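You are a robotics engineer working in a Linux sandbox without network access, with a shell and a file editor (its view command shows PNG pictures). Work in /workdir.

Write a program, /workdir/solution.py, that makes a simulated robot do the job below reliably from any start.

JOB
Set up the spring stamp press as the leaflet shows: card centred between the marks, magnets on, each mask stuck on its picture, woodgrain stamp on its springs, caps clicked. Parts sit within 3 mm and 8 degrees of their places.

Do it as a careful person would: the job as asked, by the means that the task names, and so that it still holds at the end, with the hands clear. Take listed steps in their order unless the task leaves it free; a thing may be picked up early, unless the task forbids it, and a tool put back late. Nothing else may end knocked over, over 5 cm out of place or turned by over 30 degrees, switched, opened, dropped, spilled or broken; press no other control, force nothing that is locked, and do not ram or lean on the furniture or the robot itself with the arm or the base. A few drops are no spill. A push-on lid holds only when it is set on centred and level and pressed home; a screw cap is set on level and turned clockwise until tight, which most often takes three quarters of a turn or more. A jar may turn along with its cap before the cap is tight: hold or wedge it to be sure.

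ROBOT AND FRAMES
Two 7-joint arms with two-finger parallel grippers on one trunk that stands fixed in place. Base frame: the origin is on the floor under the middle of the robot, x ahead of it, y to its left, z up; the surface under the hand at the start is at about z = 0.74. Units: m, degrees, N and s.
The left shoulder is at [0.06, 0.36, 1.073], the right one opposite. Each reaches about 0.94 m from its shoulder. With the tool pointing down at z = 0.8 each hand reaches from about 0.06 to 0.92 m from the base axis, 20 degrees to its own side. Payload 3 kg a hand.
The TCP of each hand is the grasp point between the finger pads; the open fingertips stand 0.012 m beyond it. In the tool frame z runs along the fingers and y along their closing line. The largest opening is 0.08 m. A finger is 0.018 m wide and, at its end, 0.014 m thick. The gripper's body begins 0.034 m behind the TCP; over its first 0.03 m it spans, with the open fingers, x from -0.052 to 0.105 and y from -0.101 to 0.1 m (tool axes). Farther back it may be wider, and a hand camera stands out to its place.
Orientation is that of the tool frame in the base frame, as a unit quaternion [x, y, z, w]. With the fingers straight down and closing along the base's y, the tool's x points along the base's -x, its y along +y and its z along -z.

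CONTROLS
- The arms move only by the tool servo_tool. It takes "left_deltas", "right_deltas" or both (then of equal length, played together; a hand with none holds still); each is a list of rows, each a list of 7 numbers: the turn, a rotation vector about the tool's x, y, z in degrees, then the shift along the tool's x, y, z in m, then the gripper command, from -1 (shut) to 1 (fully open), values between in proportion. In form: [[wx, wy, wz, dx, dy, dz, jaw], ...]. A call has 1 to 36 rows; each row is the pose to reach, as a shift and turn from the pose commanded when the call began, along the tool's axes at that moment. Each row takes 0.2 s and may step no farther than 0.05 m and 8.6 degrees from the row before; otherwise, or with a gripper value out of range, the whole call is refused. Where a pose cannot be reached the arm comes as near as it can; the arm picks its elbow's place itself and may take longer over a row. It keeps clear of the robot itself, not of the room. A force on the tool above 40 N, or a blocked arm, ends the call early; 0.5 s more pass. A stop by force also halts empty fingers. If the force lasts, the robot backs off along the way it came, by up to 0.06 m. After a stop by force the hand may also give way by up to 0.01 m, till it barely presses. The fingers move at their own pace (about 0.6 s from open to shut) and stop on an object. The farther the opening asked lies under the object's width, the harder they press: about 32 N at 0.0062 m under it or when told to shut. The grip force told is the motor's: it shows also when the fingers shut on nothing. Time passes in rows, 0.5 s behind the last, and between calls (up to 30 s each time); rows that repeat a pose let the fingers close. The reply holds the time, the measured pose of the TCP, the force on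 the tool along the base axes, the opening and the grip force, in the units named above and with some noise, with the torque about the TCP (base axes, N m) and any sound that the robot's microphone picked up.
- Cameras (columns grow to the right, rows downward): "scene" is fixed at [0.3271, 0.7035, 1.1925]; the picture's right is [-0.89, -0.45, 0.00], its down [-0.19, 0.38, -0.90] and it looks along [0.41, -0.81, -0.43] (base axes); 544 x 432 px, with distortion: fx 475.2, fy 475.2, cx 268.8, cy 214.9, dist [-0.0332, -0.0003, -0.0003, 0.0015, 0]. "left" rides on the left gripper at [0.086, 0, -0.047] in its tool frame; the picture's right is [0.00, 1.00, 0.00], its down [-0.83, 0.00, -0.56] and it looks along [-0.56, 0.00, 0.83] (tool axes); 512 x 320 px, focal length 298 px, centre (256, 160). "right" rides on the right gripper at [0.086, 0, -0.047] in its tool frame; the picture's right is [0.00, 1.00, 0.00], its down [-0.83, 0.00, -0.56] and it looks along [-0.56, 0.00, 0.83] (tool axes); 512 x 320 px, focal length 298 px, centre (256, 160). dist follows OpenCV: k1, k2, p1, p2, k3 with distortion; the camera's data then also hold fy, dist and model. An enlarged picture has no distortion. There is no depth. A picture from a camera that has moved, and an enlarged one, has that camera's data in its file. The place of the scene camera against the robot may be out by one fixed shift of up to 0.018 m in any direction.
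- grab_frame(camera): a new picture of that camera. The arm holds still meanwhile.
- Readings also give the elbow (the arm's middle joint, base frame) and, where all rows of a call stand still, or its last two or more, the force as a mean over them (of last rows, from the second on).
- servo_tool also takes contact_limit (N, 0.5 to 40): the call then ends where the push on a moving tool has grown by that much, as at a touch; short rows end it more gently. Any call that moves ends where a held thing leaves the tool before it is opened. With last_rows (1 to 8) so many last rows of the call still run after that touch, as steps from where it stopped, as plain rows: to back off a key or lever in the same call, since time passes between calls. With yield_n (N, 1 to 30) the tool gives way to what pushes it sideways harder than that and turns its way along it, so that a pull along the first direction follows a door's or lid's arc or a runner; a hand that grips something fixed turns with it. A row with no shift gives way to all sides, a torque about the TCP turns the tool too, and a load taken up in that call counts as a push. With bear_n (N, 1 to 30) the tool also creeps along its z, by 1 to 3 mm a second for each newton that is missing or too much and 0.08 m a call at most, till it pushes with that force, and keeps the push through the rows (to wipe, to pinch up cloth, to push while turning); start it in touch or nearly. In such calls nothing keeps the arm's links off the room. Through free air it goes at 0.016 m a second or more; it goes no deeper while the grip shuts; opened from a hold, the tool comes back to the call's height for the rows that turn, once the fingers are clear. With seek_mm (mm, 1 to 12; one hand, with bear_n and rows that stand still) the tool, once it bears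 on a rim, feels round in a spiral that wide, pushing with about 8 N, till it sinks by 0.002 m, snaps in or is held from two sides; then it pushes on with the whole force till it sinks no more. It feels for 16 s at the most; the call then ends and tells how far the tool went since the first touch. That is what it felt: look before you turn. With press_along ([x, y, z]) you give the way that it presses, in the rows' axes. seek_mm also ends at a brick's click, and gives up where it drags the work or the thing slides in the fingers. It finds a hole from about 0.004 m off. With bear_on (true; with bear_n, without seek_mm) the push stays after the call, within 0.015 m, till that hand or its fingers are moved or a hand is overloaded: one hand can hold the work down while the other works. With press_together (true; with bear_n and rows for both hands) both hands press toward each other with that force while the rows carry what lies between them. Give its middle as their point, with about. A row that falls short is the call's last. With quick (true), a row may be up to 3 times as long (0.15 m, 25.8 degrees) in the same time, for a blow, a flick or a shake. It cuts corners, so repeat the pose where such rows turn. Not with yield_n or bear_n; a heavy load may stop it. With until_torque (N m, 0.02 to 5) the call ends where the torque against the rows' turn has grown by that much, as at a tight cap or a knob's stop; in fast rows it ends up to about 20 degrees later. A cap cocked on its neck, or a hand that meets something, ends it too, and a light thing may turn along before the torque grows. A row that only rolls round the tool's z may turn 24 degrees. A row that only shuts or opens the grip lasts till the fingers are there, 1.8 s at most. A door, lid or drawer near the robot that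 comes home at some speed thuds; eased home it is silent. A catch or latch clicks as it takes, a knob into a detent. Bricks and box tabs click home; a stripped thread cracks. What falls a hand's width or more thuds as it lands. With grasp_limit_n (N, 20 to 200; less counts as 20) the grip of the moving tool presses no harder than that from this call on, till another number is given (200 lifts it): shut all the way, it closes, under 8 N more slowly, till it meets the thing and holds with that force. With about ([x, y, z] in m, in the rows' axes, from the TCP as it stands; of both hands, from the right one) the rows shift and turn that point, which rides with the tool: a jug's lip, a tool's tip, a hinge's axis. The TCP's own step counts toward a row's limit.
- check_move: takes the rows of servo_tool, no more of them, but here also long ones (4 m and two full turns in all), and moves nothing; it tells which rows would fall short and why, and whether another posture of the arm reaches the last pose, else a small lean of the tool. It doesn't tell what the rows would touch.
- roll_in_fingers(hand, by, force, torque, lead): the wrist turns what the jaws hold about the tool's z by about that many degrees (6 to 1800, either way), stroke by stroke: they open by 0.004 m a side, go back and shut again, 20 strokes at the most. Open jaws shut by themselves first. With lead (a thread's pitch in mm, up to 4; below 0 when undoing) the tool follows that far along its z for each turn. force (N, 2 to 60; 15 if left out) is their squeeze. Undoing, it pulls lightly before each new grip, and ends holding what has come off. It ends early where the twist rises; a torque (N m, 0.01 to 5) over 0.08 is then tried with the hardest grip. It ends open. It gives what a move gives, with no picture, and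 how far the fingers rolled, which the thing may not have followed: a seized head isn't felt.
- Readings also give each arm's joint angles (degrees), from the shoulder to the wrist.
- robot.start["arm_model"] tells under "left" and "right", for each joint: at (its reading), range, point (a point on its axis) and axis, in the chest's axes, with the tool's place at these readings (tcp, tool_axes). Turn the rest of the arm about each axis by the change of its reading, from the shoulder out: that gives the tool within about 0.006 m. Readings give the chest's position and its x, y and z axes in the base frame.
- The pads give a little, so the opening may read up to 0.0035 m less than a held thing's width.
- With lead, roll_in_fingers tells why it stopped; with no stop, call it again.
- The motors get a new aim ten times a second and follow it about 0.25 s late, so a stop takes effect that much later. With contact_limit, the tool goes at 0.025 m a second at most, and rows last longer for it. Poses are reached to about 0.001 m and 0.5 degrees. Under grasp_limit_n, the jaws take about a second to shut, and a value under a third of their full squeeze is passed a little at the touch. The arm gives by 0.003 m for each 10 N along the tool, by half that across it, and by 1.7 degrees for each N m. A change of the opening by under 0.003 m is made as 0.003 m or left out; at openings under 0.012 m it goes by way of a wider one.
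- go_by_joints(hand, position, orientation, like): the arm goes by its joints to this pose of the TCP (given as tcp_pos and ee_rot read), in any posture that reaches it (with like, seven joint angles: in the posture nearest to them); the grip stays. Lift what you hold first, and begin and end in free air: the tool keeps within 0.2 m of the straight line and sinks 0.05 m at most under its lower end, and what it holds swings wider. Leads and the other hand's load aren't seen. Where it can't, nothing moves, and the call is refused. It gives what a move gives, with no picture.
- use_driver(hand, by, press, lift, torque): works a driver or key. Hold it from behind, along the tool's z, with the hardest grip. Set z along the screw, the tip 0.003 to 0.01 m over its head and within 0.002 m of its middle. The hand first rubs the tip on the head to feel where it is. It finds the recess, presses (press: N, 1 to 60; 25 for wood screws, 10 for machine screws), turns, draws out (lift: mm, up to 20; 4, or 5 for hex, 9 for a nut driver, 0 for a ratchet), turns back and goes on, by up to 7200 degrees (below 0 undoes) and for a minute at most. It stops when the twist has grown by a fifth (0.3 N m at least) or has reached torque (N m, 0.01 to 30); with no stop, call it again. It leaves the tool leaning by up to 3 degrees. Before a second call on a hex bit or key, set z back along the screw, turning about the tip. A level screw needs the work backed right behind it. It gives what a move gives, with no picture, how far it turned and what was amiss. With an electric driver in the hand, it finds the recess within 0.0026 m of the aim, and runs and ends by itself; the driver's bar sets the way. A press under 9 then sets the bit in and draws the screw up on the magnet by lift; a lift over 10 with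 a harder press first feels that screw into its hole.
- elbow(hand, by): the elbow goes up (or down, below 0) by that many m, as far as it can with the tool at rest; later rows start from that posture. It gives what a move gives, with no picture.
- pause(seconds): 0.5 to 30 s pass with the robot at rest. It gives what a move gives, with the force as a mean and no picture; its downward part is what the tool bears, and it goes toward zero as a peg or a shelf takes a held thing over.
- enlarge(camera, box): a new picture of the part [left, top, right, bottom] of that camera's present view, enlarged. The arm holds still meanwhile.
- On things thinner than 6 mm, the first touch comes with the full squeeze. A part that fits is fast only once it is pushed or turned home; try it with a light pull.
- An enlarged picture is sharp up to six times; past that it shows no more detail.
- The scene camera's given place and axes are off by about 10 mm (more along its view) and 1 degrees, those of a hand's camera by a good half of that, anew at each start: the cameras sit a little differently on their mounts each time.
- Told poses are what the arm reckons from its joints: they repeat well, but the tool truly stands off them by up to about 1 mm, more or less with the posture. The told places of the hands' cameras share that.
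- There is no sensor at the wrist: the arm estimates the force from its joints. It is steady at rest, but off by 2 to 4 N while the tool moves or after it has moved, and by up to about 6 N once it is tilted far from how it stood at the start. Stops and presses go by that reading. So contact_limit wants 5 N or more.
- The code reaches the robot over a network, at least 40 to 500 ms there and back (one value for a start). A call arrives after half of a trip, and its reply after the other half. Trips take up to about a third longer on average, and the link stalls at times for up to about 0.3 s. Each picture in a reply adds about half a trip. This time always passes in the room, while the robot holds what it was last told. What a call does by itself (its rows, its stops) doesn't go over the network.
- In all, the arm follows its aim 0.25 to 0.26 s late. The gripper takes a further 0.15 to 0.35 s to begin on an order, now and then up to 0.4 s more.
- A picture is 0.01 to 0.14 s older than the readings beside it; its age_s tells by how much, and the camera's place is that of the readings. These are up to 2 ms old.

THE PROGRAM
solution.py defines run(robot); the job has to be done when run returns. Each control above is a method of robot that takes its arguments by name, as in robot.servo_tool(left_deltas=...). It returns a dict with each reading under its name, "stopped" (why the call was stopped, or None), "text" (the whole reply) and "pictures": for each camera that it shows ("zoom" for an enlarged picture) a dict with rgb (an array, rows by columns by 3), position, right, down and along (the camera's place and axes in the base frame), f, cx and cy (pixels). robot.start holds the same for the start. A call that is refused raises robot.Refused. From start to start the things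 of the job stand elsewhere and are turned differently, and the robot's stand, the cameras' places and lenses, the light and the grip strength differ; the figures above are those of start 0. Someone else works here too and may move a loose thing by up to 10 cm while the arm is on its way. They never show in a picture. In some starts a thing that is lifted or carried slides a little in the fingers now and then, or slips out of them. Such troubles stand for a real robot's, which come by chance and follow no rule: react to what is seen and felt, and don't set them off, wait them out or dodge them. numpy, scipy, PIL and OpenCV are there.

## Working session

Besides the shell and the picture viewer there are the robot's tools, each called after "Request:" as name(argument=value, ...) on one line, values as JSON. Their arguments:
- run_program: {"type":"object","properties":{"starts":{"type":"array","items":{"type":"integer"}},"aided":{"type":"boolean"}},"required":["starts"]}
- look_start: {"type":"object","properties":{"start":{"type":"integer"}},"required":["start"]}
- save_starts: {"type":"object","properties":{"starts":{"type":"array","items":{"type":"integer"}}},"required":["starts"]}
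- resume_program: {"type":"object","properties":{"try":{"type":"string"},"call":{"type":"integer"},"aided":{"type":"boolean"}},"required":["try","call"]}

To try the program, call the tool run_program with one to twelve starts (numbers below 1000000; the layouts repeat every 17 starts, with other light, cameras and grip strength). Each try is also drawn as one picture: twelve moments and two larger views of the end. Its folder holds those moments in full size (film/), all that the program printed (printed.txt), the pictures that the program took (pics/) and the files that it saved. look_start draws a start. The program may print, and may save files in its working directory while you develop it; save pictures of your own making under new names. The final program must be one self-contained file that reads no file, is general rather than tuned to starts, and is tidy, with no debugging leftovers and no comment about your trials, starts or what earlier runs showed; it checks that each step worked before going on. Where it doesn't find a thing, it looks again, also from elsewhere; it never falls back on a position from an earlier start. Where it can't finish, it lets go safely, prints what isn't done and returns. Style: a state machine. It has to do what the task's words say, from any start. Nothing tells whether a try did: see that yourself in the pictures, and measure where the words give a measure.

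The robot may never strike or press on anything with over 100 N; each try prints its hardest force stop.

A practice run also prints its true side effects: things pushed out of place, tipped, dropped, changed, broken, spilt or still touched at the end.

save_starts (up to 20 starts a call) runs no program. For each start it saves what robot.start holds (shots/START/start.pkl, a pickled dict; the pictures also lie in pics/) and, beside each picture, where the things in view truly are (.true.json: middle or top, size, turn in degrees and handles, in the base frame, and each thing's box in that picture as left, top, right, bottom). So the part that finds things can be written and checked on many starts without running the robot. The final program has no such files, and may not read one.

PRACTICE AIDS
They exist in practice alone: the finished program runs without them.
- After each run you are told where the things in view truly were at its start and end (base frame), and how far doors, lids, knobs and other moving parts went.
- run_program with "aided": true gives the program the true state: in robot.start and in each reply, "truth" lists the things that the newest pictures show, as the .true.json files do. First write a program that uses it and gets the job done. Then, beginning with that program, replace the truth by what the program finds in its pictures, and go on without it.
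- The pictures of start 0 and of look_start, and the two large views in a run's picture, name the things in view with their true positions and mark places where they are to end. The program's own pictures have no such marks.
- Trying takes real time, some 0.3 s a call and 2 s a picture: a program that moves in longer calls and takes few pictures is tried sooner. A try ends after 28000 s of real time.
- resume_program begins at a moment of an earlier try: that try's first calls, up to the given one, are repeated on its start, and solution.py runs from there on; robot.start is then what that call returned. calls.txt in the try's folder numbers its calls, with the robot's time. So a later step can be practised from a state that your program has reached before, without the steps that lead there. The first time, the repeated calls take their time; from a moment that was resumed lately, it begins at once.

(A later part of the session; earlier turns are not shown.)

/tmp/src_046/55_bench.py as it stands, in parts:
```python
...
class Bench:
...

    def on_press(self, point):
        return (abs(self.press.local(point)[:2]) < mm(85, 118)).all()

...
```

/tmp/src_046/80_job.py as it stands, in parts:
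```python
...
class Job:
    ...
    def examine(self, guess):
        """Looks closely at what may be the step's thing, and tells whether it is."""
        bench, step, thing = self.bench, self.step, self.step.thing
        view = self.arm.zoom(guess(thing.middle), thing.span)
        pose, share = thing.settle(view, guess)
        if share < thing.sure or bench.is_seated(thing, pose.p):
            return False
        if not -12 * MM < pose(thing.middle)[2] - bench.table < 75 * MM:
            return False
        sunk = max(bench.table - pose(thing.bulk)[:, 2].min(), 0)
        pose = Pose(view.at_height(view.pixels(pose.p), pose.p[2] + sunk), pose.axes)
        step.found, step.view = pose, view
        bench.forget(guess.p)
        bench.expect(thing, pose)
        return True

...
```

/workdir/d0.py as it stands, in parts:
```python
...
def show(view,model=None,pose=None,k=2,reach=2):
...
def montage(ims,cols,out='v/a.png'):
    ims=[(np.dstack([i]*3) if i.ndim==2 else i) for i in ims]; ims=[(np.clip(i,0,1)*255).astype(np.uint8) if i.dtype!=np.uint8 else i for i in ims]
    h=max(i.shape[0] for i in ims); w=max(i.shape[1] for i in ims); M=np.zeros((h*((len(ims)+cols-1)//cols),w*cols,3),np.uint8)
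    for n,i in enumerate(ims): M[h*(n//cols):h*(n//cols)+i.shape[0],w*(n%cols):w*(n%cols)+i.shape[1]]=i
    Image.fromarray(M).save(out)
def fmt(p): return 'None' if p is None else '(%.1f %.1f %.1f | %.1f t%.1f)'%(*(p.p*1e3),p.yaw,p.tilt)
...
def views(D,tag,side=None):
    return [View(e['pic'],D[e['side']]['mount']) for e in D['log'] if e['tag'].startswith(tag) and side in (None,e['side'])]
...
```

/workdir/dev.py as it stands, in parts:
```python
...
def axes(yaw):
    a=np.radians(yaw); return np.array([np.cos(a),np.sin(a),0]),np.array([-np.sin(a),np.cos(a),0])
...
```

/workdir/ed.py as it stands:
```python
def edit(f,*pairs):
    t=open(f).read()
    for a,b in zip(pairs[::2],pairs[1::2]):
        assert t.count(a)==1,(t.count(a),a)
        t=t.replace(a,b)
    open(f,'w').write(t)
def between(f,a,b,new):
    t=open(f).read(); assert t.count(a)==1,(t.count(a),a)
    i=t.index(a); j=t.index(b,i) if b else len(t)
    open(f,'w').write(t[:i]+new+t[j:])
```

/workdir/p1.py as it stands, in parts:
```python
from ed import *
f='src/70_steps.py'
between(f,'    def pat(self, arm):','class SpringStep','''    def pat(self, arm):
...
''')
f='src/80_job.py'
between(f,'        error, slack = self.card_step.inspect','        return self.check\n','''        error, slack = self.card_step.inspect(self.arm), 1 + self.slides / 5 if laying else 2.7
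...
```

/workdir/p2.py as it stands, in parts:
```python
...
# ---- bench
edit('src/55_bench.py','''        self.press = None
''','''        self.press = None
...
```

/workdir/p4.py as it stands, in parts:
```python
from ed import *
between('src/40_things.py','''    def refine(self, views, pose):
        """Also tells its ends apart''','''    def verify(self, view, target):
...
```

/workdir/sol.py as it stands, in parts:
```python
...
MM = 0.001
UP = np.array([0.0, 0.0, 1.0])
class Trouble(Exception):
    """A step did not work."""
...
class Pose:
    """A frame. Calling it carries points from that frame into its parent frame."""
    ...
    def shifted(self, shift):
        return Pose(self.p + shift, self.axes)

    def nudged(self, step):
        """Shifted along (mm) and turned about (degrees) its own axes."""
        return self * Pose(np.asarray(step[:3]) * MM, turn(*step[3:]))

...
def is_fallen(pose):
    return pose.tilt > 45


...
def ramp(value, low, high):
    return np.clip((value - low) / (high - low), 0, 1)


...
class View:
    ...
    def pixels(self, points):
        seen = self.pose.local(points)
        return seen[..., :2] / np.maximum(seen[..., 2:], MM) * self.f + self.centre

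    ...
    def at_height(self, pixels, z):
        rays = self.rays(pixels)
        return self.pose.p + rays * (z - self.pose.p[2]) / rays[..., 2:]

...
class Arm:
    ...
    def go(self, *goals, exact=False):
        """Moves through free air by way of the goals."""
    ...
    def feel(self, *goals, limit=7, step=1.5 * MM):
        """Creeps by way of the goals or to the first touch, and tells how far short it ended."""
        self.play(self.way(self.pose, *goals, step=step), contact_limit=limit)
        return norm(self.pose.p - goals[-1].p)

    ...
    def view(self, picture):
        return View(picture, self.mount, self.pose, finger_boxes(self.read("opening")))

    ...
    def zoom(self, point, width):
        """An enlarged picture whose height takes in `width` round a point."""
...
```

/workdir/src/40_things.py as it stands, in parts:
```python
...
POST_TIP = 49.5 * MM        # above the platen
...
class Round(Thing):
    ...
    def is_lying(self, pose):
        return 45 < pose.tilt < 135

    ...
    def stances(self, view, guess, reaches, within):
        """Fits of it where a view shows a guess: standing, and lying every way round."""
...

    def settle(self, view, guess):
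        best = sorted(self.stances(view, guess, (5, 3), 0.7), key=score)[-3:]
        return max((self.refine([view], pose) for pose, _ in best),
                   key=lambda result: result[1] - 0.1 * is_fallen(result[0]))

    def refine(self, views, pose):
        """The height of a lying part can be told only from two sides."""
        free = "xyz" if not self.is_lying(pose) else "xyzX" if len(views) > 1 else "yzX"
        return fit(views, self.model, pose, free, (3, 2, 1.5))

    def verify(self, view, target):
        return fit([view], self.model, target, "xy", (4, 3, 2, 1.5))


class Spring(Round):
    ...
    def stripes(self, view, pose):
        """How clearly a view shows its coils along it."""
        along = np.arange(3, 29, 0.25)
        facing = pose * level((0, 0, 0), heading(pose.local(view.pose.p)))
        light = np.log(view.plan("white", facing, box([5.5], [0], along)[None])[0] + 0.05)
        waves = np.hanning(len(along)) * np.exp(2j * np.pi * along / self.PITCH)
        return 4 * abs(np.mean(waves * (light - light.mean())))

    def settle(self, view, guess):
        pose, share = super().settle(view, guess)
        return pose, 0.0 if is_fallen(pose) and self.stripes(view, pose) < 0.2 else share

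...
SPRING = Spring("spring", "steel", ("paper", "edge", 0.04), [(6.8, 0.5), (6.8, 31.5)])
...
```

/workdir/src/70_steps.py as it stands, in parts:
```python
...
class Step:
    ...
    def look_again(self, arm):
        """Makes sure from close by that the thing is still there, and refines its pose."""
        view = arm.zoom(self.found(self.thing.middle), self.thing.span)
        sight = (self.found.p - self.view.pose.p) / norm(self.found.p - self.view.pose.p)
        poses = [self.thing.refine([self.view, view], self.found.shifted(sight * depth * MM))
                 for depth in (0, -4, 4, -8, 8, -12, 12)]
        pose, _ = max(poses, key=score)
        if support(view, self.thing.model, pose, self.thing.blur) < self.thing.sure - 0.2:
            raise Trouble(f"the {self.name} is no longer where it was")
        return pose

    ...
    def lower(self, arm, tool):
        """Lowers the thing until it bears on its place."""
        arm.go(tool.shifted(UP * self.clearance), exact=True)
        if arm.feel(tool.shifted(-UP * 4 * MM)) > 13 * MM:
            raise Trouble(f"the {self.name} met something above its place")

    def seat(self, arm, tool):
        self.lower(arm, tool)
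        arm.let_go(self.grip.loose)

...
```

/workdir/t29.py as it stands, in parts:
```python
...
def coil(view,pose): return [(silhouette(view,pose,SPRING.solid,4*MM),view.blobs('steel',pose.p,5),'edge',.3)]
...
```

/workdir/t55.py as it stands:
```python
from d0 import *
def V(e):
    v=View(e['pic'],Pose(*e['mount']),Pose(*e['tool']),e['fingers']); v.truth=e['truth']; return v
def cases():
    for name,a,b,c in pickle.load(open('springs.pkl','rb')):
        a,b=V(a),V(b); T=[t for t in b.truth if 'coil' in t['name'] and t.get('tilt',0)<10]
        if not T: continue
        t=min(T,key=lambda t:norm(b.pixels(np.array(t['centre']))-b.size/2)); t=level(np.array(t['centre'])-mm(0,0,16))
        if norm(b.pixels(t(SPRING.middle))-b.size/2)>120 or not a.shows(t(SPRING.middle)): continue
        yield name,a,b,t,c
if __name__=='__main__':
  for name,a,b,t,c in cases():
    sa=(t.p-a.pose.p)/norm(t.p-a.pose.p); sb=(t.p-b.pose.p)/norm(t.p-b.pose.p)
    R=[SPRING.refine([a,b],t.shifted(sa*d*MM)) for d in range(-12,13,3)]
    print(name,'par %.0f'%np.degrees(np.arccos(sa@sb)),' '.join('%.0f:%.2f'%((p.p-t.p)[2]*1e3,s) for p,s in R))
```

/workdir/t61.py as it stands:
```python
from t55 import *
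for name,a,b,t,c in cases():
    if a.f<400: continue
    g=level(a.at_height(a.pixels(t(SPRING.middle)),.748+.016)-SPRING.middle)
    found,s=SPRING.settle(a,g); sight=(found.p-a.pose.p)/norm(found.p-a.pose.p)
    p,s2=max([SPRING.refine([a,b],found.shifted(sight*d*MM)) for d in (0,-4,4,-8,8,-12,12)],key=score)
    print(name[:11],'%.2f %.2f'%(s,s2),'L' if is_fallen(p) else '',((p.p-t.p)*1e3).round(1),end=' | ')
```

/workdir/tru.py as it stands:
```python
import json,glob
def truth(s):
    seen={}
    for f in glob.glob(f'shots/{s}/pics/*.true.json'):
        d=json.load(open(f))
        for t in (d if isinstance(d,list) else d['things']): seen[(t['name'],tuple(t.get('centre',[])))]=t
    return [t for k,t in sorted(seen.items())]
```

```bash
cd /workdir && python3 - <<'EOF'
from ed import *
edit('src/40_things.py',
'''    def settle(self, view, guess):
        pose, share = super().settle(view, guess)
        return pose, 0.0 if is_fallen(pose) and self.stripes(view, pose) < 0.2 else share

    def refine(self, views, pose):
        """Its coils repeat, so a fit can catch on the wrong turn of them."""
        whole = super().refine
        return max((whole(views, pose.nudged((0, 0, z, 0, 0, 0))) for z in (0, -4, 4)), key=score)
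''','''    def refine(self, views, pose):
        """A standing spring is tried at three heights, since a fit can catch on the wrong coil."""
        refine = super().refine
        if self.is_lying(pose):
            pose, share = refine(views, pose)
            return pose, share if self.stripes(views[0], pose) > 0.2 else 0.0
        return max((refine(views, pose.shifted(UP * turns * self.PITCH * MM))
                    for turns in (0, -1, 1)), key=score)
''',
'''        best = sorted(self.stances(view, guess, (5, 3), 0.7), key=score)[-3:]
''','''        standing, *lying = self.stances(view, guess, (5, 3), 0.7)
        best = [standing, *sorted(lying, key=score)[-3:]]
''','result[1] - 0.1 * is_fallen','result[1] - 0.12 * is_fallen')
EOF
./build; python3 t60.py l > /tmp/l.txt & python3 t61.py | tr '|' '\n' | awk '{print}' | grep -E "L|[0-9][0-9]\.[0-9]|[3-9]\.[0-9]" ; wait; tr '|' '\n' < /tmp/l.txt | cut -c1-12 | tr '\n' ' '
```

```text
 044_start4 0.65 0.61  [  6.5  -0.2 -15.1] 
L 0.97 e1 0.  S 0.45 e6 0  L 0.75 e1 0  L 0.80 e4 0  S 0.50 e12   S 0.33 e17   L 0.90 e1 0  L 0.85 e1 0  L 0.95 e1 0  L 0.95 e2 0  L 1.00 e1 1  L 0.85 e2 0  L 0.88 e1 0  L 0.93 e1 0  L 0.95 e1 0  L 1.00 e1 0  L 0.97 e2 0  L 1.00 e1 0  L 0.90 e1 0  L 0.97 e1 0  L 0.85 e1 0  L 1.00 e1 0  L 0.82 e1 1  L 0.90 e1 0  S 0.33 e9 0  L 0.72 e0 0  L 0.62 e1 0  L 0.75 e0 0  L 0.78 e1 0  L 0.68 e0 0  L 0.72 e2 0  L 0.85 e0 0  L 0.80 e2 0  L 0.85 e3 0  L 0.97 e1 0  L 0.95 e1 0  L 0.80 e1 0  L 0.90 e1 0   
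```

```bash
cd /workdir && cat > t62.py <<'EOF'
from t55 import *
ims=[]
for name,a,b,t,c in cases():
    if not name.startswith('044_start4'): continue
    print(name,fmt(t),[x['centre'] for x in a.truth if 'coil' in x['name']],[x['centre'] for x in b.truth if 'coil' in x['name']])
    ims+=[show(a,SPRING.model,t,1),show(b,SPRING.model,t,1)]
montage(ims,2)
EOF
python3 t62.py
```

```text
044_start4 (759.0 -388.0 748.0 | 0.0 t0.0) [[0.738, -0.338, 0.764], [0.759, -0.388, 0.764]] [[0.738, -0.338, 0.764], [0.759, -0.388, 0.764]]
044_start4 (738.0 -338.0 748.0 | 0.0 t0.0) [[0.738, -0.338, 0.764], [0.711, -0.068, 0.768]] [[0.738, -0.338, 0.764], [0.711, -0.068, 0.768]]
044_start4 (738.0 -338.0 748.0 | 0.0 t0.0) [[0.738, -0.338, 0.764], [0.711, -0.068, 0.768]] [[0.738, -0.338, 0.764], [0.711, -0.068, 0.768]]
```

View /workdir/v/a.png

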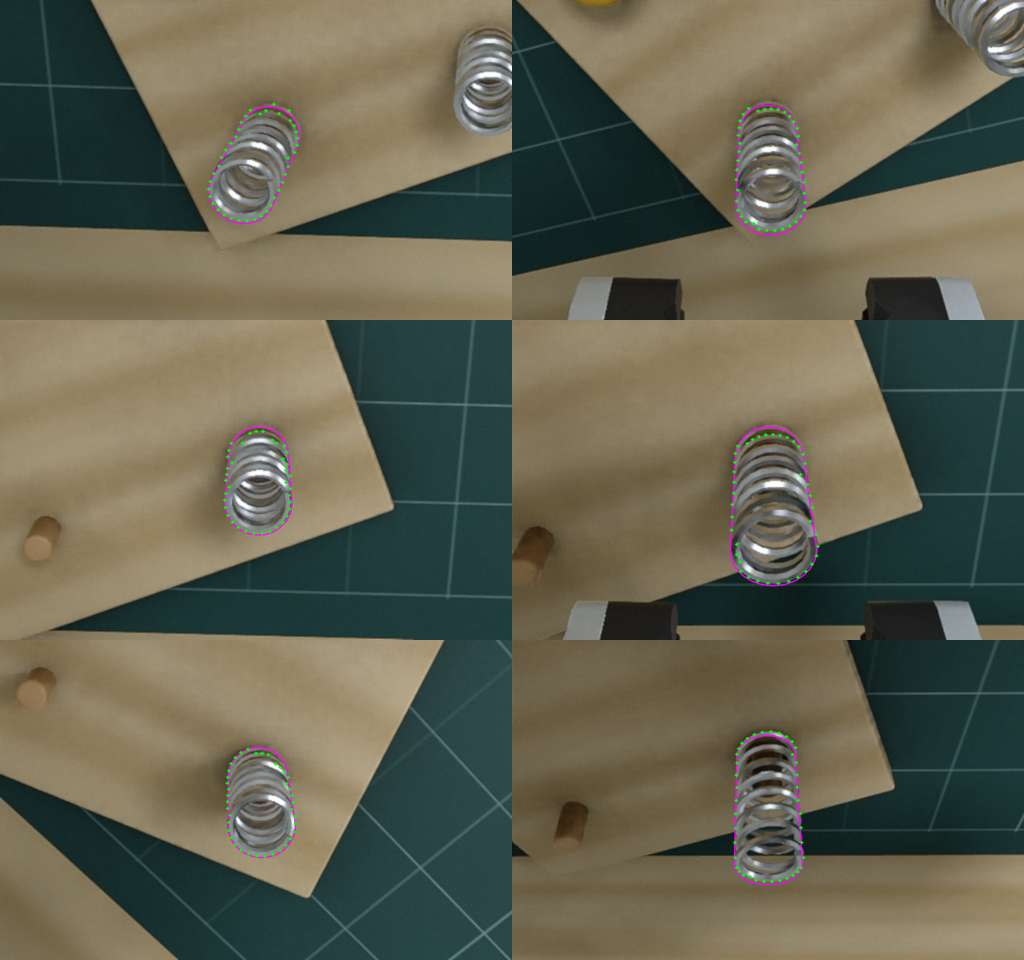

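```bash
cd /workdir && python3 - <<'EOF'
from ed import *
edit('src/70_steps.py',
'''        pose, _ = max(poses, key=score)
''','''        pose, _ = max(poses, key=lambda found: found[1] - ramp(
            arm.bench.sunk(self.thing, found[0]), 3 * MM, 12 * MM))
''',
'''        arm.go(tool.shifted(UP * self.clearance), exact=True)
        short = arm.feel(tool, step=2.5 * MM)
        if short > POST_TIP - 8 * MM:
            raise Trouble(f"the {self.name} did not go over its post")
        if short > 2 * MM:
            arm.feel(tool, limit=10)
''','''        """The jaws centre the spring only across their pads, so it feels for the post along them."""
        for off in (0, 3.5, -3.5):
            aim = tool.shifted(np.cross(tool.axes[:, 1], UP) * off * MM)
            arm.go(aim.shifted(UP * self.clearance), exact=True)
            short = arm.feel(aim, step=2.5 * MM)
            if short < POST_TIP - 8 * MM:
                if short > 2 * MM:
                    arm.feel(aim, limit=10)
                return
        raise Trouble(f"the {self.name} did not go over its post")
''')
edit('src/55_bench.py','''    def on_press(self, point):''','''    def sunk(self, thing, pose):
        """How deep a thing in that pose would lie in the table."""
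        return max(self.table - pose(thing.bulk)[:, 2].min(), 0)

    def on_press(self, point):''')
edit('src/80_job.py','''        sunk = max(bench.table - pose(thing.bulk)[:, 2].min(), 0)
        pose = Pose(view.at_height(view.pixels(pose.p), pose.p[2] + sunk), pose.axes)
''','''        height = pose.p[2] + bench.sunk(thing, pose)
        pose = Pose(view.at_height(view.pixels(pose.p), height), pose.axes)
''')
EOF
./build; for r in runs/04[56]_start*; do echo $r $(grep -h END $r/log.txt | cut -c1-400); done; cat x/dev.py | head -120
```

```text
runs/045_start0 657 #447 END real 1833 ['small acorn mask', 'large acorn mask', 'far spring', 'near spring', 'stamp bar', 'far cap', 'near cap'] card 1.0/-0 1.5/-0 1.7/-0 1.9/-0 mag 0.9 0.1
runs/045_start11 509 #306 END real 3394 ['large acorn mask', 'far spring', 'near spring', 'stamp bar', 'far cap', 'near cap'] card 2.8/1 1.1/-2 1.3/0 2.0/0 1.2/0 0.6/0 mag 1.5 2.0
runs/045_start12 981 #538 END real 2314 [] card 1.4/0 0.0/-1 1.0/0 0.0/0 0.0/0 0.0/0 mag 1.0 1.0
runs/045_start13 638 #312 END real 3345 ['maple mask', 'small acorn mask', 'large acorn mask', 'far spring', 'near spring', 'stamp bar', 'far cap', 'near cap'] card 1.0/0 1.7/1 0.9/2 2.2/0 mag 0.8 0.7
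runs/045_start14 546 #329 END real 3365 ['large acorn mask', 'far spring', 'near spring', 'stamp bar', 'far cap', 'near cap'] card 2.8/0 0.5/0 2.2/1 0.8/1 0.3/1 2.9/0 mag 3.8 3.3
runs/045_start15 890 #532 END real 2420 [] card 1.4/1 0.4/-1 2.0/0 2.3/-1 0.8/-1 2.0/0 mag 1.9 0.4
runs/045_start16 500 #284 END real 3316 ['small acorn mask', 'large acorn mask', 'far spring', 'near spring', 'stamp bar', 'far cap', 'near cap'] card 2.2/1 0.9/-1 1.8/-1 2.6/0 0.3/-2 mag 2.0 2.4
runs/045_start2 810 #418 END real 1339 [] card 1.0/1 1.7/-1 0.5/0 1.3/-1 1.1/-1 1.3/-1 mag 0.7 0.3
runs/045_start3 724 #341 END real 1676 ['far spring', 'near spring', 'stamp bar', 'far cap', 'near cap'] card 1.0/0 1.1/1 1.1/1 1.4/0 1.5/0 1.2/1 mag 0.9 1.5
runs/045_start5 528 #323 END real 3300 ['large acorn mask', 'far spring', 'near spring', 'stamp bar', 'far cap', 'near cap'] card 2.8/0 0.5/-1 3.3/0 1.5/-1 1.1/-1 0.4/0 mag 3.3 2.2
runs/045_start7 829 #430 END real 1711 [] card 1.0/1 0.5/-1 0.8/0 1.7/-1 0.7/3 1.3/0 mag 1.0 1.1
runs/045_start9 683 #418 END real 3377 ['large acorn mask', 'far spring', 'near spring', 'stamp bar', 'far cap', 'near cap'] card 1.0/-0 0.6/-0 1.5/1 1.5/-0 1.1/-0 0.7/-0 mag 1.1 1.0
runs/046_start0 596 #400 END real 721 ['near spring', 'stamp bar', 'far cap', 'near cap'] card 2.2/0 mag 1.8 1.1
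runs/046_start10 455 #306 END real 561 ['near spring', 'stamp bar', 'far cap', 'near cap'] card 1.4/-0 mag 1.0 1.7
runs/046_start2 658 #359 END real 724 ['near spring', 'stamp bar', 'far cap', 'near cap'] card 1.4/0 mag 1.2 2.4
runs/046_start20 924 #526 END real 1520 [] card 1.0/1 1.6/2 2.2/-1 0.6/0 1.6/0 1.5/0 mag 2.6 0.5
runs/046_start22 542 #303 END real 2835 ['large acorn mask', 'far spring', 'near spring', 'stamp bar', 'far cap', 'near cap'] card 1.4/0 1.1/0 1.1/0 1.5/0 1.3/0 0.6/0 mag 0.5 1.5
runs/046_start26 556 #291 END real 2702 ['maple mask', 'small acorn mask', 'large acorn mask', 'far spring', 'near spring', 'stamp bar', 'far cap', 'near cap'] card 0.0/1 1.1/-1 1.3/0 0.6/0 mag 1.0 1.0
runs/046_start28 838 #502 END real 1503 [] card 1.0/0 1.4/0 1.4/-1 1.4/0 1.4/1 1.4/0 mag 3.0 1.0
runs/046_start29 1038 #555 END real 1961 ['near spring', 'stamp bar', 'far cap', 'near cap'] card 1.0/0 1.0/0 1.0/1 2.0/-1 1.0/0 1.0/0 mag 1.4 0.0
runs/046_start30 828 #467 END real 1656 [] card 1.0/-0 0.7/-1 1.6/-0 1.4/-0 1.3/-0 0.8/-0 mag 0.6 1.4
runs/046_start32 898 #528 END real 1601 [] card 2.0/1 0.9/-0 1.6/-1 1.3/-0 0.7/-0 0.7/-0 mag 1.4 1.7
runs/046_start33 532 #313 END real 2763 ['small acorn mask', 'large acorn mask', 'far spring', 'near spring', 'stamp bar', 'far cap', 'near cap'] card 2.0/0 0.6/-1 1.1/0 0.8/0 0.7/0 mag 1.6 3.4
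runs/046_start7 580 #301 END real 636 [] card 1.4/-0 mag 2.3 0.9
import pickle,time
T0=time.time(); GUARD=900
class TooSlow(BaseException): pass
np.set_printoptions(precision=4,suppress=True,linewidth=200)
def fmt(p): return 'None' if p is None else '(%.1f %.1f %.1f | %.1f t%.1f)'%(*(p.p*1e3),p.yaw,p.tilt)
class Rec:
    def __init__(s,robot): s.r=robot; s.start=robot.start; s.Refused=robot.Refused; s.log=[]; s.tag=''; s.truth={}; s.last=[]; s.n=0; s.clock=robot.start['clock']; s.note(robot.start)
    def note(s,r):
        if r.get('truth'): s.last=r['truth']
        for name in {t['name'] for t in r.get('truth') or []}:
            new=[t for t in r['truth'] if t['name']==name]
            if len(new)>=len(s.truth.get(name,[])): s.truth[name]=new
    def T(s,n): return [t for k,v in s.truth.items() if n in k for t in v]
    def now(s,n): return ' '.join('(%.1f %.1f %.1f y%.1f t%.0f)'%(*np.array(t['centre'])*1e3,t['yaw'],t.get('tilt',0)) for t in s.last if n in t['name'])
    def __getattr__(s,n):
        def f(**k):
            if time.time()-T0>GUARD: raise TooSlow()
            s.n+=1; t=time.time(); r=getattr(s.r,n)(**k); s.note(r); s.real=time.time()-t; s.took=r.get('clock',s.clock)-s.clock; s.clock=r.get('clock',s.clock); s.reply=r
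            with open('times.txt','a') as o: o.write('%d %s %s %.1f +%.1f real %.1f\n'%(s.n,s.tag,n,s.clock,s.took,s.real))
            if 'right_elbow' in r:
                with open('joints.txt','a') as o: o.write('%d %s | %s %s | %s %s\n'%(s.n,s.tag,r['left_elbow'],r['left_joint angles'],r['right_elbow'],r['right_joint angles']))
            for p in (r.get('pictures') or {}).values(): s.log.append(dict(tag=s.tag,side=k.get('camera'),pic=p,truth=r.get('truth')))
            return r
        return f
def rep(a,t):
    r=a.reading; print(t,r['clock'],np.array(a.read('tcp_pos'))*1e3,'F',a.read('ft_force'),'op',a.read('opening'),a.read('grip_force'),(r['stopped'] or '')[:70],r.get('heard',''))
```

```bash
cd /workdir && for s in 20 22 26 28 29 30 32 33; do echo == $s; cat runs/046_start$s/taps.txt; done | cut -c1-150; grep -v "^ *$" runs/046_start30/log.txt | cut -c1-170 | sed -n 1,70p
```

```text
== 20
beech sheet .15 .14 t0 9 5 1 1 1 1 1 1 .1 => 1
birch sheet .16 .18 .13 t0 9 10 10 11 9 9 9 1 .1 => 1
maple sheet .1 .1 t0 1 1 1 1 1 1 1 1 .1 => 1
small sheet .1 .1 t0 1 1 1 1 1 1 1 1 1 1 1 1 1 1 .1 => 1
large sheet .26 .27 t20 12 1 1 1 1 1 1 1 1 1 1 1 1 1 .1 => 1
== 22
beech sheet .1 .1 t0 1 1 1 1 1 1 1 1 .1 => 1
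birch sheet .14 .15 .16 t0 5 1 1 1 1 1 1 1 .1 => 1
maple sheet .14 .13 t0 11 7 1 1 1 1 1 1 .1 => 1
small sheet .21 .16 t0 7 1 1 1 1 1 1 1 1 1 1 1 1 1 .1 => 1
== 26
beech sheet .14 .18 .16 t5 8 10 7 1 1 1 1 1 .1 => 1
birch sheet .1 .1 .1 t0 1 1 2 1 1 1 1 1 .1 => 1
maple sheet .25 .23 .20 t20 9 5 25 25 25 29 24 26 .31 => 28
maple tab .26 32 26 26 21 25 .33 => 30
maple sheet .29 .24 t15 28 23 26 29 22 27 35 36 .23 => 30
== 28
beech sheet .13 .15 .12 t0 4 1 1 3 6 1 1 1 .1 => 1
birch sheet .14 .15 .15 t0 7 8 7 1 1 1 1 1 .1 => 1
maple sheet .18 .20 t5 5 1 1 1 1 1 1 1 .1 => 1
small sheet .1 .1 t0 1 1 1 1 1 1 1 1 1 1 1 1 1 1 .1 => 1
large sheet .26 .24 .27 t25 9 1 1 1 1 1 1 1 1 1 1 1 1 1 .1 => 1
== 29
beech sheet .16 .14 t0 10 7 1 1 1 1 1 1 .1 => 1
birch sheet .1 .1 .1 t0 1 1 1 1 1 1 1 1 .1 => 1
maple sheet .22 .22 t0 14 11 13 11 1 1 1 1 .1 => 1
small sheet .26 .23 t0 15 11 1 1 1 1 1 1 1 1 1 1 1 1 .1 => 1
large sheet .29 .26 t25 18 11 1 1 1 1 1 1 1 1 1 1 1 1 .1 => 1
== 30
beech sheet .15 .14 t0 9 5 1 1 1 1 1 1 .1 => 1
birch sheet .19 .14 t0 4 1 1 1 1 1 1 1 .1 => 1
maple sheet .21 .20 t5 7 1 1 1 1 1 1 1 .1 => 1
small sheet .19 .23 t0 14 10 1 1 1 1 1 1 1 1 1 1 1 1 .1 => 1
large sheet .25 .25 t25 16 9 1 1 1 1 1 1 1 1 1 1 1 1 .1 => 1
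== 32
beech sheet .13 .12 t0 9 6 1 1 3 9 7 4 .1 => 1
birch sheet .12 .15 t0 8 9 6 1 1 1 1 1 .1 => 1
maple sheet .1 .1 t0 1 4 12 6 1 1 1 1 .1 => 1
small sheet .25 .24 t0 7 1 1 1 1 1 1 1 1 1 1 1 1 1 .1 => 1
large sheet .26 .25 t20 8 1 1 1 1 1 1 1 1 1 1 1 1 1 .1 => 1
== 33
beech sheet .1 .1 .1 t0 1 1 1 1 1 1 1 1 .1 => 1
birch sheet .1 .1 t0 1 1 1 1 1 1 1 1 .1 => 1
maple sheet .22 .17 .19 t0 8 1 1 1 1 1 1 1 .1 => 1
  55 #26     feel short 8.8  [-0.8, -1.0, -0.7]
 105 #53     feel short 7.9  [-0.6, 0.6, 0.2]
 106 #54 calibrate (756.8 20.6 756.0 | -83.2 t0.0) (757.0 22.0 773.0 y-83.0 t0) [np.float64(756.0), np.float64(755.2)]
 119 #58     feel short 3.1  [5.9, 4.1, -1.3]
 124 #63 draw_nearer (718.3 15.0 756.0 | -84.0 t0.0) (719.0 16.0 773.0 y-84.0 t0) [np.float64(756.0), np.float64(755.2)]
 134 #71 find:card (608.8 214.9 765.1 | -100.4 t0.0) err(-0.2 -1.1 0.6 y-0.4 t0/0)
 159 #80   pick (608.8 214.9 764.5 | -100.4 t0.0) err(-14.2 0.9 -58.0 y-1.4 t0/31) op 0.0 hand yaw -100 tilt -0 
 162 #82   held conf (-0.3 -0.3 0.0 | -0.0 t0.0) 1.00
 177 #89   card (0.3 5.2 1.0 | 4.7 t0.0) press (718.4 15.0 756.0 | -84.0 t0.0) -> centre
 185 #94     feel short 5.9  [-0.9, 1.4, -0.2]
 194 #100   card (-0.7 0.8 1.0 | 0.4 t0.0) press (718.4 15.2 756.0 | -84.0 t0.0) -> centre
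 201 #104     feel short 5.8  [-0.9, 1.6, 0.1]
 210 #110   check (0.5 -0.0 0.0 | -0.1 t0.0) err(0.5 -2.3 0.5 y-0.0 t0/0) card (-0.5 -1.0 1.0 | -0.1 t0.0) press (718.4 15.2 756.0 | -84.0 t0.0) -> begin
 222 #117 find:far magnet (657.6 -232.0 746.6 | 0.0 t0.0) err(0.6 -1.0 -1.4 y0.0 t0/0)
 234 #123   pick (657.6 -231.7 746.8 | 0.0 t0.0) err(-0.4 -0.7 -31.2 y0.0 t0/0) op 0.0123 hand yaw 15 tilt 20 
 238 #125   held (0.5 -0.2 -0.5 | 0.0 t0.3) err(0.3 0.0 -2.0 y0.0 t0/0) op 0.0123 conf (-0.5 -0.2 0.0 | 0.0 t0.0) 1.00
 241 #127     feel short 0.8  [0.7, 0.5, -0.3]
 248 #133   check (0.9 -0.3 0.0 | -0.0 t0.0) err(0.3 -0.4 0.2 y0.0 t0/0) card (-0.7 -1.0 1.0 | -0.1 t0.0) press (719.1 15.4 755.2 | -84.0 t0.0) -> begin
 257 #140 find:near magnet (639.9 -269.3 749.4 | 0.0 t0.0) err(-1.1 -0.3 1.4 y0.0 t0/0)
 267 #146   pick (641.0 -269.7 747.5 | 0.0 t0.0) err(0.0 0.3 -30.5 y0.0 t0/0) op 0.012 hand yaw 15 tilt -0 
 271 #148   held (-0.1 0.1 -0.5 | -0.1 t0.1) err(-0.1 0.4 -0.9 y0.0 t0/0) op 0.012 conf (0.1 -0.3 0.0 | -0.0 t0.0) 0.89
 274 #150     feel short 1.0  [0.6, -0.5, 0.5]
 281 #156   check (-0.1 1.0 0.0 | 0.0 t0.0) err(-0.3 -0.2 -0.8 y0.0 t0/0) card (-0.8 -1.0 1.0 | -0.1 t0.0) press (719.1 15.3 755.2 | -84.0 t0.0) -> begin
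 291 #163 find:beech mask (847.9 235.1 748.0 | -71.1 t0.0) err(-0.1 -0.9 -0.0 y-0.1 t0/0)
 303 #170   pick (848.4 235.2 747.5 | -70.7 t0.0) err(-0.6 -0.8 -29.5 y0.3 t0/0) op 0.0114 hand yaw 19 tilt 10 
 307 #172   held (0.6 0.1 0.3 | 0.6 t0.2) err(-0.3 -1.6 0.0 y1.3 t0/0) op 0.0114 conf (0.2 -0.1 0.0 | 0.0 t0.0) 0.87
 314 #175     feel short 4.0  [-1.1, 1.3, 0.5]
 322 #180     feel short 0.3  [-0.6, 0.5, 0.4]
 348 #194   check (0.1 -0.0 0.0 | 0.4 t0.0) err(-0.4 -1.1 0.6 y1.4 t0/0) card (-0.2 -0.8 1.0 | -0.0 t0.0) press (718.3 15.2 756.0 | -84.0 t0.0) -> begin
 353 #198 find:birch mask (846.7 283.0 748.0 | -55.9 t0.0) err(-0.3 -1.0 -0.0 y0.1 t0/0)
 364 #204   pick (846.9 282.9 748.1 | -56.0 t0.0) err(-0.1 -1.1 -29.9 y-0.0 t0/0) op 0.0114 hand yaw 34 tilt 5 
 367 #206   held (-0.1 -0.3 -2.4 | -0.1 t0.1) err(-0.4 -0.4 0.0 y0.2 t0/0) op 0.0114 conf (0.1 -0.1 0.0 | 0.0 t0.0) 0.95
 374 #209     feel short 3.7  [-0.6, 1.8, 0.8]
 382 #214     feel short 0.4  [-2.0, 0.0, 1.5]
 410 #228   check (0.4 0.5 0.0 | 0.0 t0.0) err(-0.1 -0.9 0.6 y-0.1 t0/0) card (-0.4 -0.9 1.0 | -0.1 t0.0) press (718.4 14.8 756.0 | -84.0 t0.0) -> begin
 413 #231 find:maple mask (857.9 187.0 748.0 | -101.4 t0.0) err(-0.1 -1.0 -0.0 y-0.4 t0/0)
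 423 #237   pick (858.2 186.8 747.5 | -101.4 t0.0) err(0.2 -0.2 -30.5 y0.6 t0/0) op 0.0114 hand yaw -11 tilt 15 
 427 #239   held (0.0 0.1 -0.3 | -0.0 t0.2) err(0.2 -0.2 -0.6 y-0.3 t0/1) op 0.0114 conf (-0.5 -0.2 0.0 | -0.0 t0.0) 0.90
 433 #241     feel short 3.4  [-1.0, 2.5, 1.1]
 441 #246     feel short 1.0  [-1.4, 1.3, 0.4]
 468 #260   check (-0.3 -0.0 0.0 | -0.1 t0.0) err(-0.8 -0.6 0.6 y-0.4 t0/0) card (0.8 -0.5 1.0 | -0.3 t0.0) press (718.2 14.9 756.0 | -84.0 t0.0) -> begin
 474 #266 find:small acorn mask (803.7 203.3 748.0 | -155.3 t0.0) err(-0.3 -1.7 1.0 y-0.3 t0/0)
 485 #272   pick (803.5 203.2 748.0 | -156.0 t0.0) err(-0.5 -0.8 -30.0 y-1.0 t0/0) op 0.0117 hand yaw -66 tilt -0 
 488 #274   held (0.7 0.2 -0.9 | 0.5 t0.1) err(0.2 -1.7 -0.4 y-0.9 t0/0) op 0.0117 conf (-0.0 0.1 0.0 | 0.1 t0.0) 0.96
 494 #276     feel short 3.2  [-1.0, 1.6, 1.7]
 504 #281     feel short 0.5  [-0.9, 1.9, 0.4]
 546 #301   check (-0.5 -0.8 0.0 | -0.9 t0.0) err(0.1 -1.6 0.6 y-1.2 t0/0) card (1.5 0.1 1.0 | -0.3 t0.0) press (718.2 14.9 756.0 | -84.0 t0.0) -> begin
 549 #305 find:large acorn mask (792.9 253.3 748.0 | -96.3 t0.0) err(-0.1 -1.7 -0.0 y0.7 t0/0)
 560 #311   pick (793.0 253.4 747.7 | -96.0 t0.0) err(1.0 -0.6 -30.3 y0.0 t0/0) op 0.0117 hand yaw -6 tilt -5 
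 563 #313   held (0.4 0.6 0.6 | -0.3 t0.2) err(0.1 -1.1 -0.0 y0.3 t0/0) op 0.0117 conf (0.1 0.1 0.0 | 0.1 t0.0) 0.96
 570 #316     feel short 3.5  [-0.8, 1.2, 0.5]
 580 #321     feel short 0.5  [-1.5, 1.1, 0.8]
 623 #341   check (0.8 0.6 0.0 | 1.2 t0.0) err(-0.7 -1.2 0.6 y0.9 t0/0) card (1.4 -0.2 1.0 | -0.3 t0.0) press (718.1 15.0 756.0 | -84.0 t0.0) -> begin
 639 #350 find:far spring (776.0 -292.4 744.5 | 0.0 t0.0) err(2.0 -0.4 -3.5 y0.0 t0/0)
 652 #357   pick (775.0 -292.5 747.2 | 0.0 t0.0) err(10.0 -42.5 -0.8 y0.0 t0/0) op 0.0135 hand yaw 60 tilt 25 
 657 #359   held (0.1 0.3 -0.4 | 0.1 t0.1) err(-0.4 -0.0 -0.8 y0.0 t0/0) op 0.0135 conf (-0.5 -0.1 0.0 | -0.0 t0.0) 1.00
 664 #362     feel short 0.5  [-0.9, 0.2, 1.4]
 672 #368   check (0.0 0.0 0.0 | 0.0 t0.0) err(0.7 0.0 -0.8 y0.0 t0/0) card (1.4 -0.3 1.0 | -0.3 t0.0) press (719.3 15.6 755.2 | -84.0 t0.0) -> begin
 675 #371 find:near spring (769.1 -250.1 739.8 | 0.0 t0.0) err(4.1 -0.1 -8.2 y0.0 t0/0)
 687 #377   pick (766.5 -250.5 746.7 | 0.0 t0.0) err(1.5 -0.5 -31.3 y0.0 t0/0) op 0.0138 hand yaw -15 tilt -10 
 691 #379   held (-0.2 -0.2 0.7 | -0.1 t0.2) err(1.4 0.6 -0.5 y0.0 t0/0) op 0.0138 conf (-0.0 -0.4 0.0 | 0.1 t0.0) 0.97
 699 #382     feel short 0.8  [0.7, -1.8, 0.3]
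 705 #388   check (0.0 0.0 0.0 | -0.0 t0.0) err(0.7 -0.1 -0.8 y0.0 t0/0) card (1.3 -0.3 1.0 | -0.3 t0.0) press (719.1 15.3 755.2 | -84.0 t0.0) -> begin
 726 #406 AUDIT []
 729 #409 find:stamp bar (743.5 -147.6 756.3 | 88.4 t1.1) err(1.3 -0.4 -4.2 y179.4 t1/0)
 740 #415   pick (742.1 -147.7 759.7 | 88.5 t0.1) err(0.1 0.3 -30.8 y179.5 t0/0) op 0.0291 hand yaw 14 tilt 0 
 744 #417   held (0.3 0.2 -0.7 | -0.4 t0.1) err(0.9 -1.0 -1.0 y-0.3 t0/0) op 0.0291 conf (-0.2 0.2 0.0 | 0.1 t0.0) 0.87
 750 #419     feel short 0.6  [0.2, -1.2, -2.0]
 757 #425   check (-0.2 0.5 -0.1 | 0.3 t0.1) err(0.5 -0.1 -1.1 y0.3 t0/0) card (1.3 -0.2 1.0 | -0.3 t0.0) press (719.0 15.6 755.2 | -84.0 t0.0) -> begin
 759 #428 find:far cap (703.3 -294.9 745.0 | 0.0 t0.0) err(1.3 -0.9 -3.0 y0.0 t0/0)
```

```bash
cd /workdir && for r in runs/046_start*; do echo -n "${r#runs/046_}: "; grep -E "card \(" $r/log.txt | sed -E 's/.* card \(([-0-9.]+) ([-0-9.]+) [^|]*\| ([-0-9.]+) .*-> (.).*/(\1,\2,\3)\4/' | head -16 | tr '\n' ' '; echo; done; python3 - <<'EOF'
import pickle
from PIL import Image
import glob
print(sorted(glob.glob('/workdir/runs/004_start6/pics/*zoom.png')))
EOF
```

```text
start0:  148 #82 find:card (647.2 239.6 765.2 | -119.7 t0.0) err(-0.8 0.6 0.7 y0.3 t0/0) (-1.8,5.9,4.8)c (-0.1,-0.4,0.4)c (-2.7,-1.3,-0.2)c (-2.2,-0.6,-0.2)b (-2.3,-0.6,-0.3)b (-2.3,-0.6,-0.3)b (-2.3,-0.6,-0.3)f (-2.2,-0.6,-0.3)b (-2.2,-0.6,-0.3)f (-2.2,-0.6,-0.3)f (-2.3,-0.6,-0.3)f 
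start10:  105 #57 find:card (656.1 214.6 766.2 | -105.4 t0.0) err(0.1 1.6 1.7 y-0.4 t0/0) (0.2,6.2,5.2)c (-1.1,0.2,0.5)c (-1.2,-0.5,-0.1)b (-1.4,-0.4,-0.2)b (-1.3,-0.4,-0.2)b (-1.4,-0.4,-0.2)f (-1.4,-0.4,-0.1)b (-1.4,-0.4,-0.2)f (-1.0,-0.4,-0.2)f (-1.0,-0.4,-0.2)f 
start2:  127 #60 find:card (590.5 160.9 766.5 | -98.1 t0.0) err(-0.5 -1.1 2.0 y-0.1 t0/0) (-1.5,5.9,5.1)c (-2.2,-1.0,0.6)c (-1.5,0.1,-0.1)c (-0.8,-1.0,0.2)b (-1.0,-0.8,0.1)b (-1.0,-0.8,0.1)b (-1.1,-0.8,0.2)f (-0.9,-0.8,0.1)b (-1.0,-0.8,0.2)f (-1.1,-0.8,0.2)f (-1.0,-0.8,0.1)f 
start20:  111 #58 find:card (583.8 213.5 764.3 | -67.4 t0.0) err(0.8 -0.5 -0.2 y-0.4 t0/0) (0.7,5.6,5.1)c (-2.6,-0.2,1.4)c (-2.1,-0.4,-0.0)c (-2.9,-1.0,0.3)c (-1.9,-1.0,0.2)b (-1.9,-1.0,0.1)b (-2.0,-1.0,0.1)b (-1.3,-0.6,0.3)b (-0.9,-0.4,0.4)b (0.0,1.7,0.4)c (-2.3,-0.1,-0.3)b (-2.2,0.4,0.0)b (-1.8,1.3,0.5)c (0.2,0.6,0.8)b (0.2,0.6,0.7)b 
start22:  107 #58 find:card (619.6 276.6 763.7 | -84.3 t0.0) err(-0.4 0.6 -0.8 y-0.3 t0/0) (0.8,6.8,5.7)c (-1.9,-1.1,0.3)b (-1.8,-1.1,0.3)b (-1.9,-1.1,0.3)b (-1.4,-0.8,0.5)b (-1.1,-0.1,0.4)b (-1.0,0.1,0.5)b (-1.0,0.2,0.5)b 
start26:  136 #68 find:card (591.4 106.0 765.0 | -81.7 t0.0) err(-0.6 -0.0 0.5 y0.3 t0/0) (-0.4,7.0,4.5)c (-0.4,-0.5,0.6)b (-0.6,-0.4,0.5)b (-0.7,-0.3,0.5)f (-0.5,-0.4,0.5)b (-0.6,-0.7,0.5)b (-0.5,-0.4,0.5)b 
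start28:  108 #58 find:card (562.1 101.8 764.7 | -89.6 t0.0) err(0.1 -0.2 0.2 y0.4 t0/0) (3.3,10.6,8.9)c (-2.1,1.9,3.6)c (-0.7,-0.5,0.6)b (-1.0,-0.4,0.5)p (0.1,0.2,0.3)b (0.1,0.3,0.3)b (0.3,0.4,0.5)b (0.4,0.7,0.4)b (0.9,1.1,0.1)c (0.3,-0.4,0.0)b (0.5,-3.4,0.3)c (1.1,0.0,-0.1)b (2.2,-0.2,-0.1)c (1.0,0.3,-0.2)b (0.8,0.4,-0.3)b 
start29:  123 #61 find:card (539.6 236.9 765.3 | -103.6 t0.0) err(-0.4 0.9 0.8 y0.4 t0/0) (0.6,7.2,4.5)c (-2.5,-1.2,0.5)c (-0.2,-1.0,-0.1)b (-0.6,-0.9,-0.1)b (-0.6,-0.9,-0.1)b (0.1,-0.6,0.1)b (0.3,0.0,0.0)b (0.4,0.4,0.1)b (0.9,0.3,0.3)b (0.8,0.2,0.3)b (0.6,0.3,0.2)c (0.6,0.3,0.2)f (0.7,0.3,0.2)f (0.7,0.3,0.2)b (0.7,0.3,0.2)f 
start30:  134 #71 find:card (608.8 214.9 765.1 | -100.4 t0.0) err(-0.2 -1.1 0.6 y-0.4 t0/0) (0.3,5.2,4.7)c (-0.7,0.8,0.4)c (-0.5,-1.0,-0.1)b (-0.7,-1.0,-0.1)b (-0.8,-1.0,-0.1)b (-0.2,-0.8,-0.0)b (-0.4,-0.9,-0.1)b (0.8,-0.5,-0.3)b (1.5,0.1,-0.3)b (1.4,-0.2,-0.3)b (1.4,-0.3,-0.3)b (1.3,-0.3,-0.3)b (1.3,-0.2,-0.3)b (1.4,-0.3,-0.3)b (1.3,-0.2,-0.3)f 
start32:  110 #60 find:card (553.1 236.3 763.4 | -90.2 t0.0) err(1.1 1.3 -1.1 y-0.2 t0/0) (0.5,6.5,5.7)c (-2.2,-0.3,0.2)c (-2.6,-1.1,-0.2)c (-0.3,-0.2,0.3)b (-0.3,-0.2,0.2)b (-0.3,-0.2,0.2)b (0.2,-0.0,0.3)b (0.5,-0.1,0.0)b (1.4,0.3,-0.1)c (-1.5,-0.3,0.2)b (-0.8,0.3,0.2)b (0.1,2.0,0.3)c (-1.3,-0.1,0.7)b (-1.2,-0.2,0.6)b (-1.3,-0.2,0.6)c 
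start33:  108 #58 find:card (569.7 265.8 764.4 | -82.2 t0.0) err(-0.3 0.8 -0.1 y-0.2 t0/0) (0.0,6.1,4.6)c (-2.2,-0.3,0.3)c (-2.2,-1.3,-0.2)c (-2.3,-1.0,0.2)c (-1.8,-1.0,0.2)b (-2.0,-1.0,0.2)p (-1.7,0.3,-0.1)b (-1.7,0.3,-0.1)b (-1.2,0.8,0.2)b (-1.0,1.3,0.1)b (-0.7,1.9,0.1)c (-2.2,-0.7,0.1)b 
start7:  125 #60 find:card (534.4 228.9 765.5 | -68.8 t0.0) err(-0.6 -0.1 1.0 y0.2 t0/0) (0.7,4.0,5.2)c (-0.0,-0.4,0.6)c (-2.4,-1.0,-0.0)c (-0.8,-0.9,0.0)b (-0.8,-0.9,-0.0)b (-0.9,-0.8,-0.0)b (-0.9,-0.8,-0.0)b (-0.9,-0.8,0.0)b (-0.9,-0.8,0.0)f (-0.9,-0.8,-0.0)b (-1.0,-0.7,0.0)f (-1.0,-0.7,-0.0)b (-1.0,-0.7,-0.0)f 
['/workdir/runs/004_start6/pics/002_zoom.png', '/workdir/runs/004_start6/pics/003_zoom.png', '/workdir/runs/004_start6/pics/004_zoom.png', '/workdir/runs/004_start6/pics/005_zoom.png', '/workdir/runs/004_start6/pics/006_zoom.png', '/workdir/runs/004_start6/pics/007_zoom.png', '/workdir/runs/004_start6/pics/008_zoom.png', '/workdir/runs/004_start6/pics/009_zoom.png', '/workdir/runs/004_start6/pics/010_zoom.png', '/workdir/runs/004_start6/pics/011_zoom.png']
```

```bash
cd /workdir && python3 - <<'EOF'
from d0 import *
ims=[np.array(Image.open(f).convert('RGB').resize((512,320))) for f in sorted(glob.glob('runs/004_start6/pics/*zoom.png'))[:9]]
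montage(ims,3)
EOF
```

```text
(no output)
```

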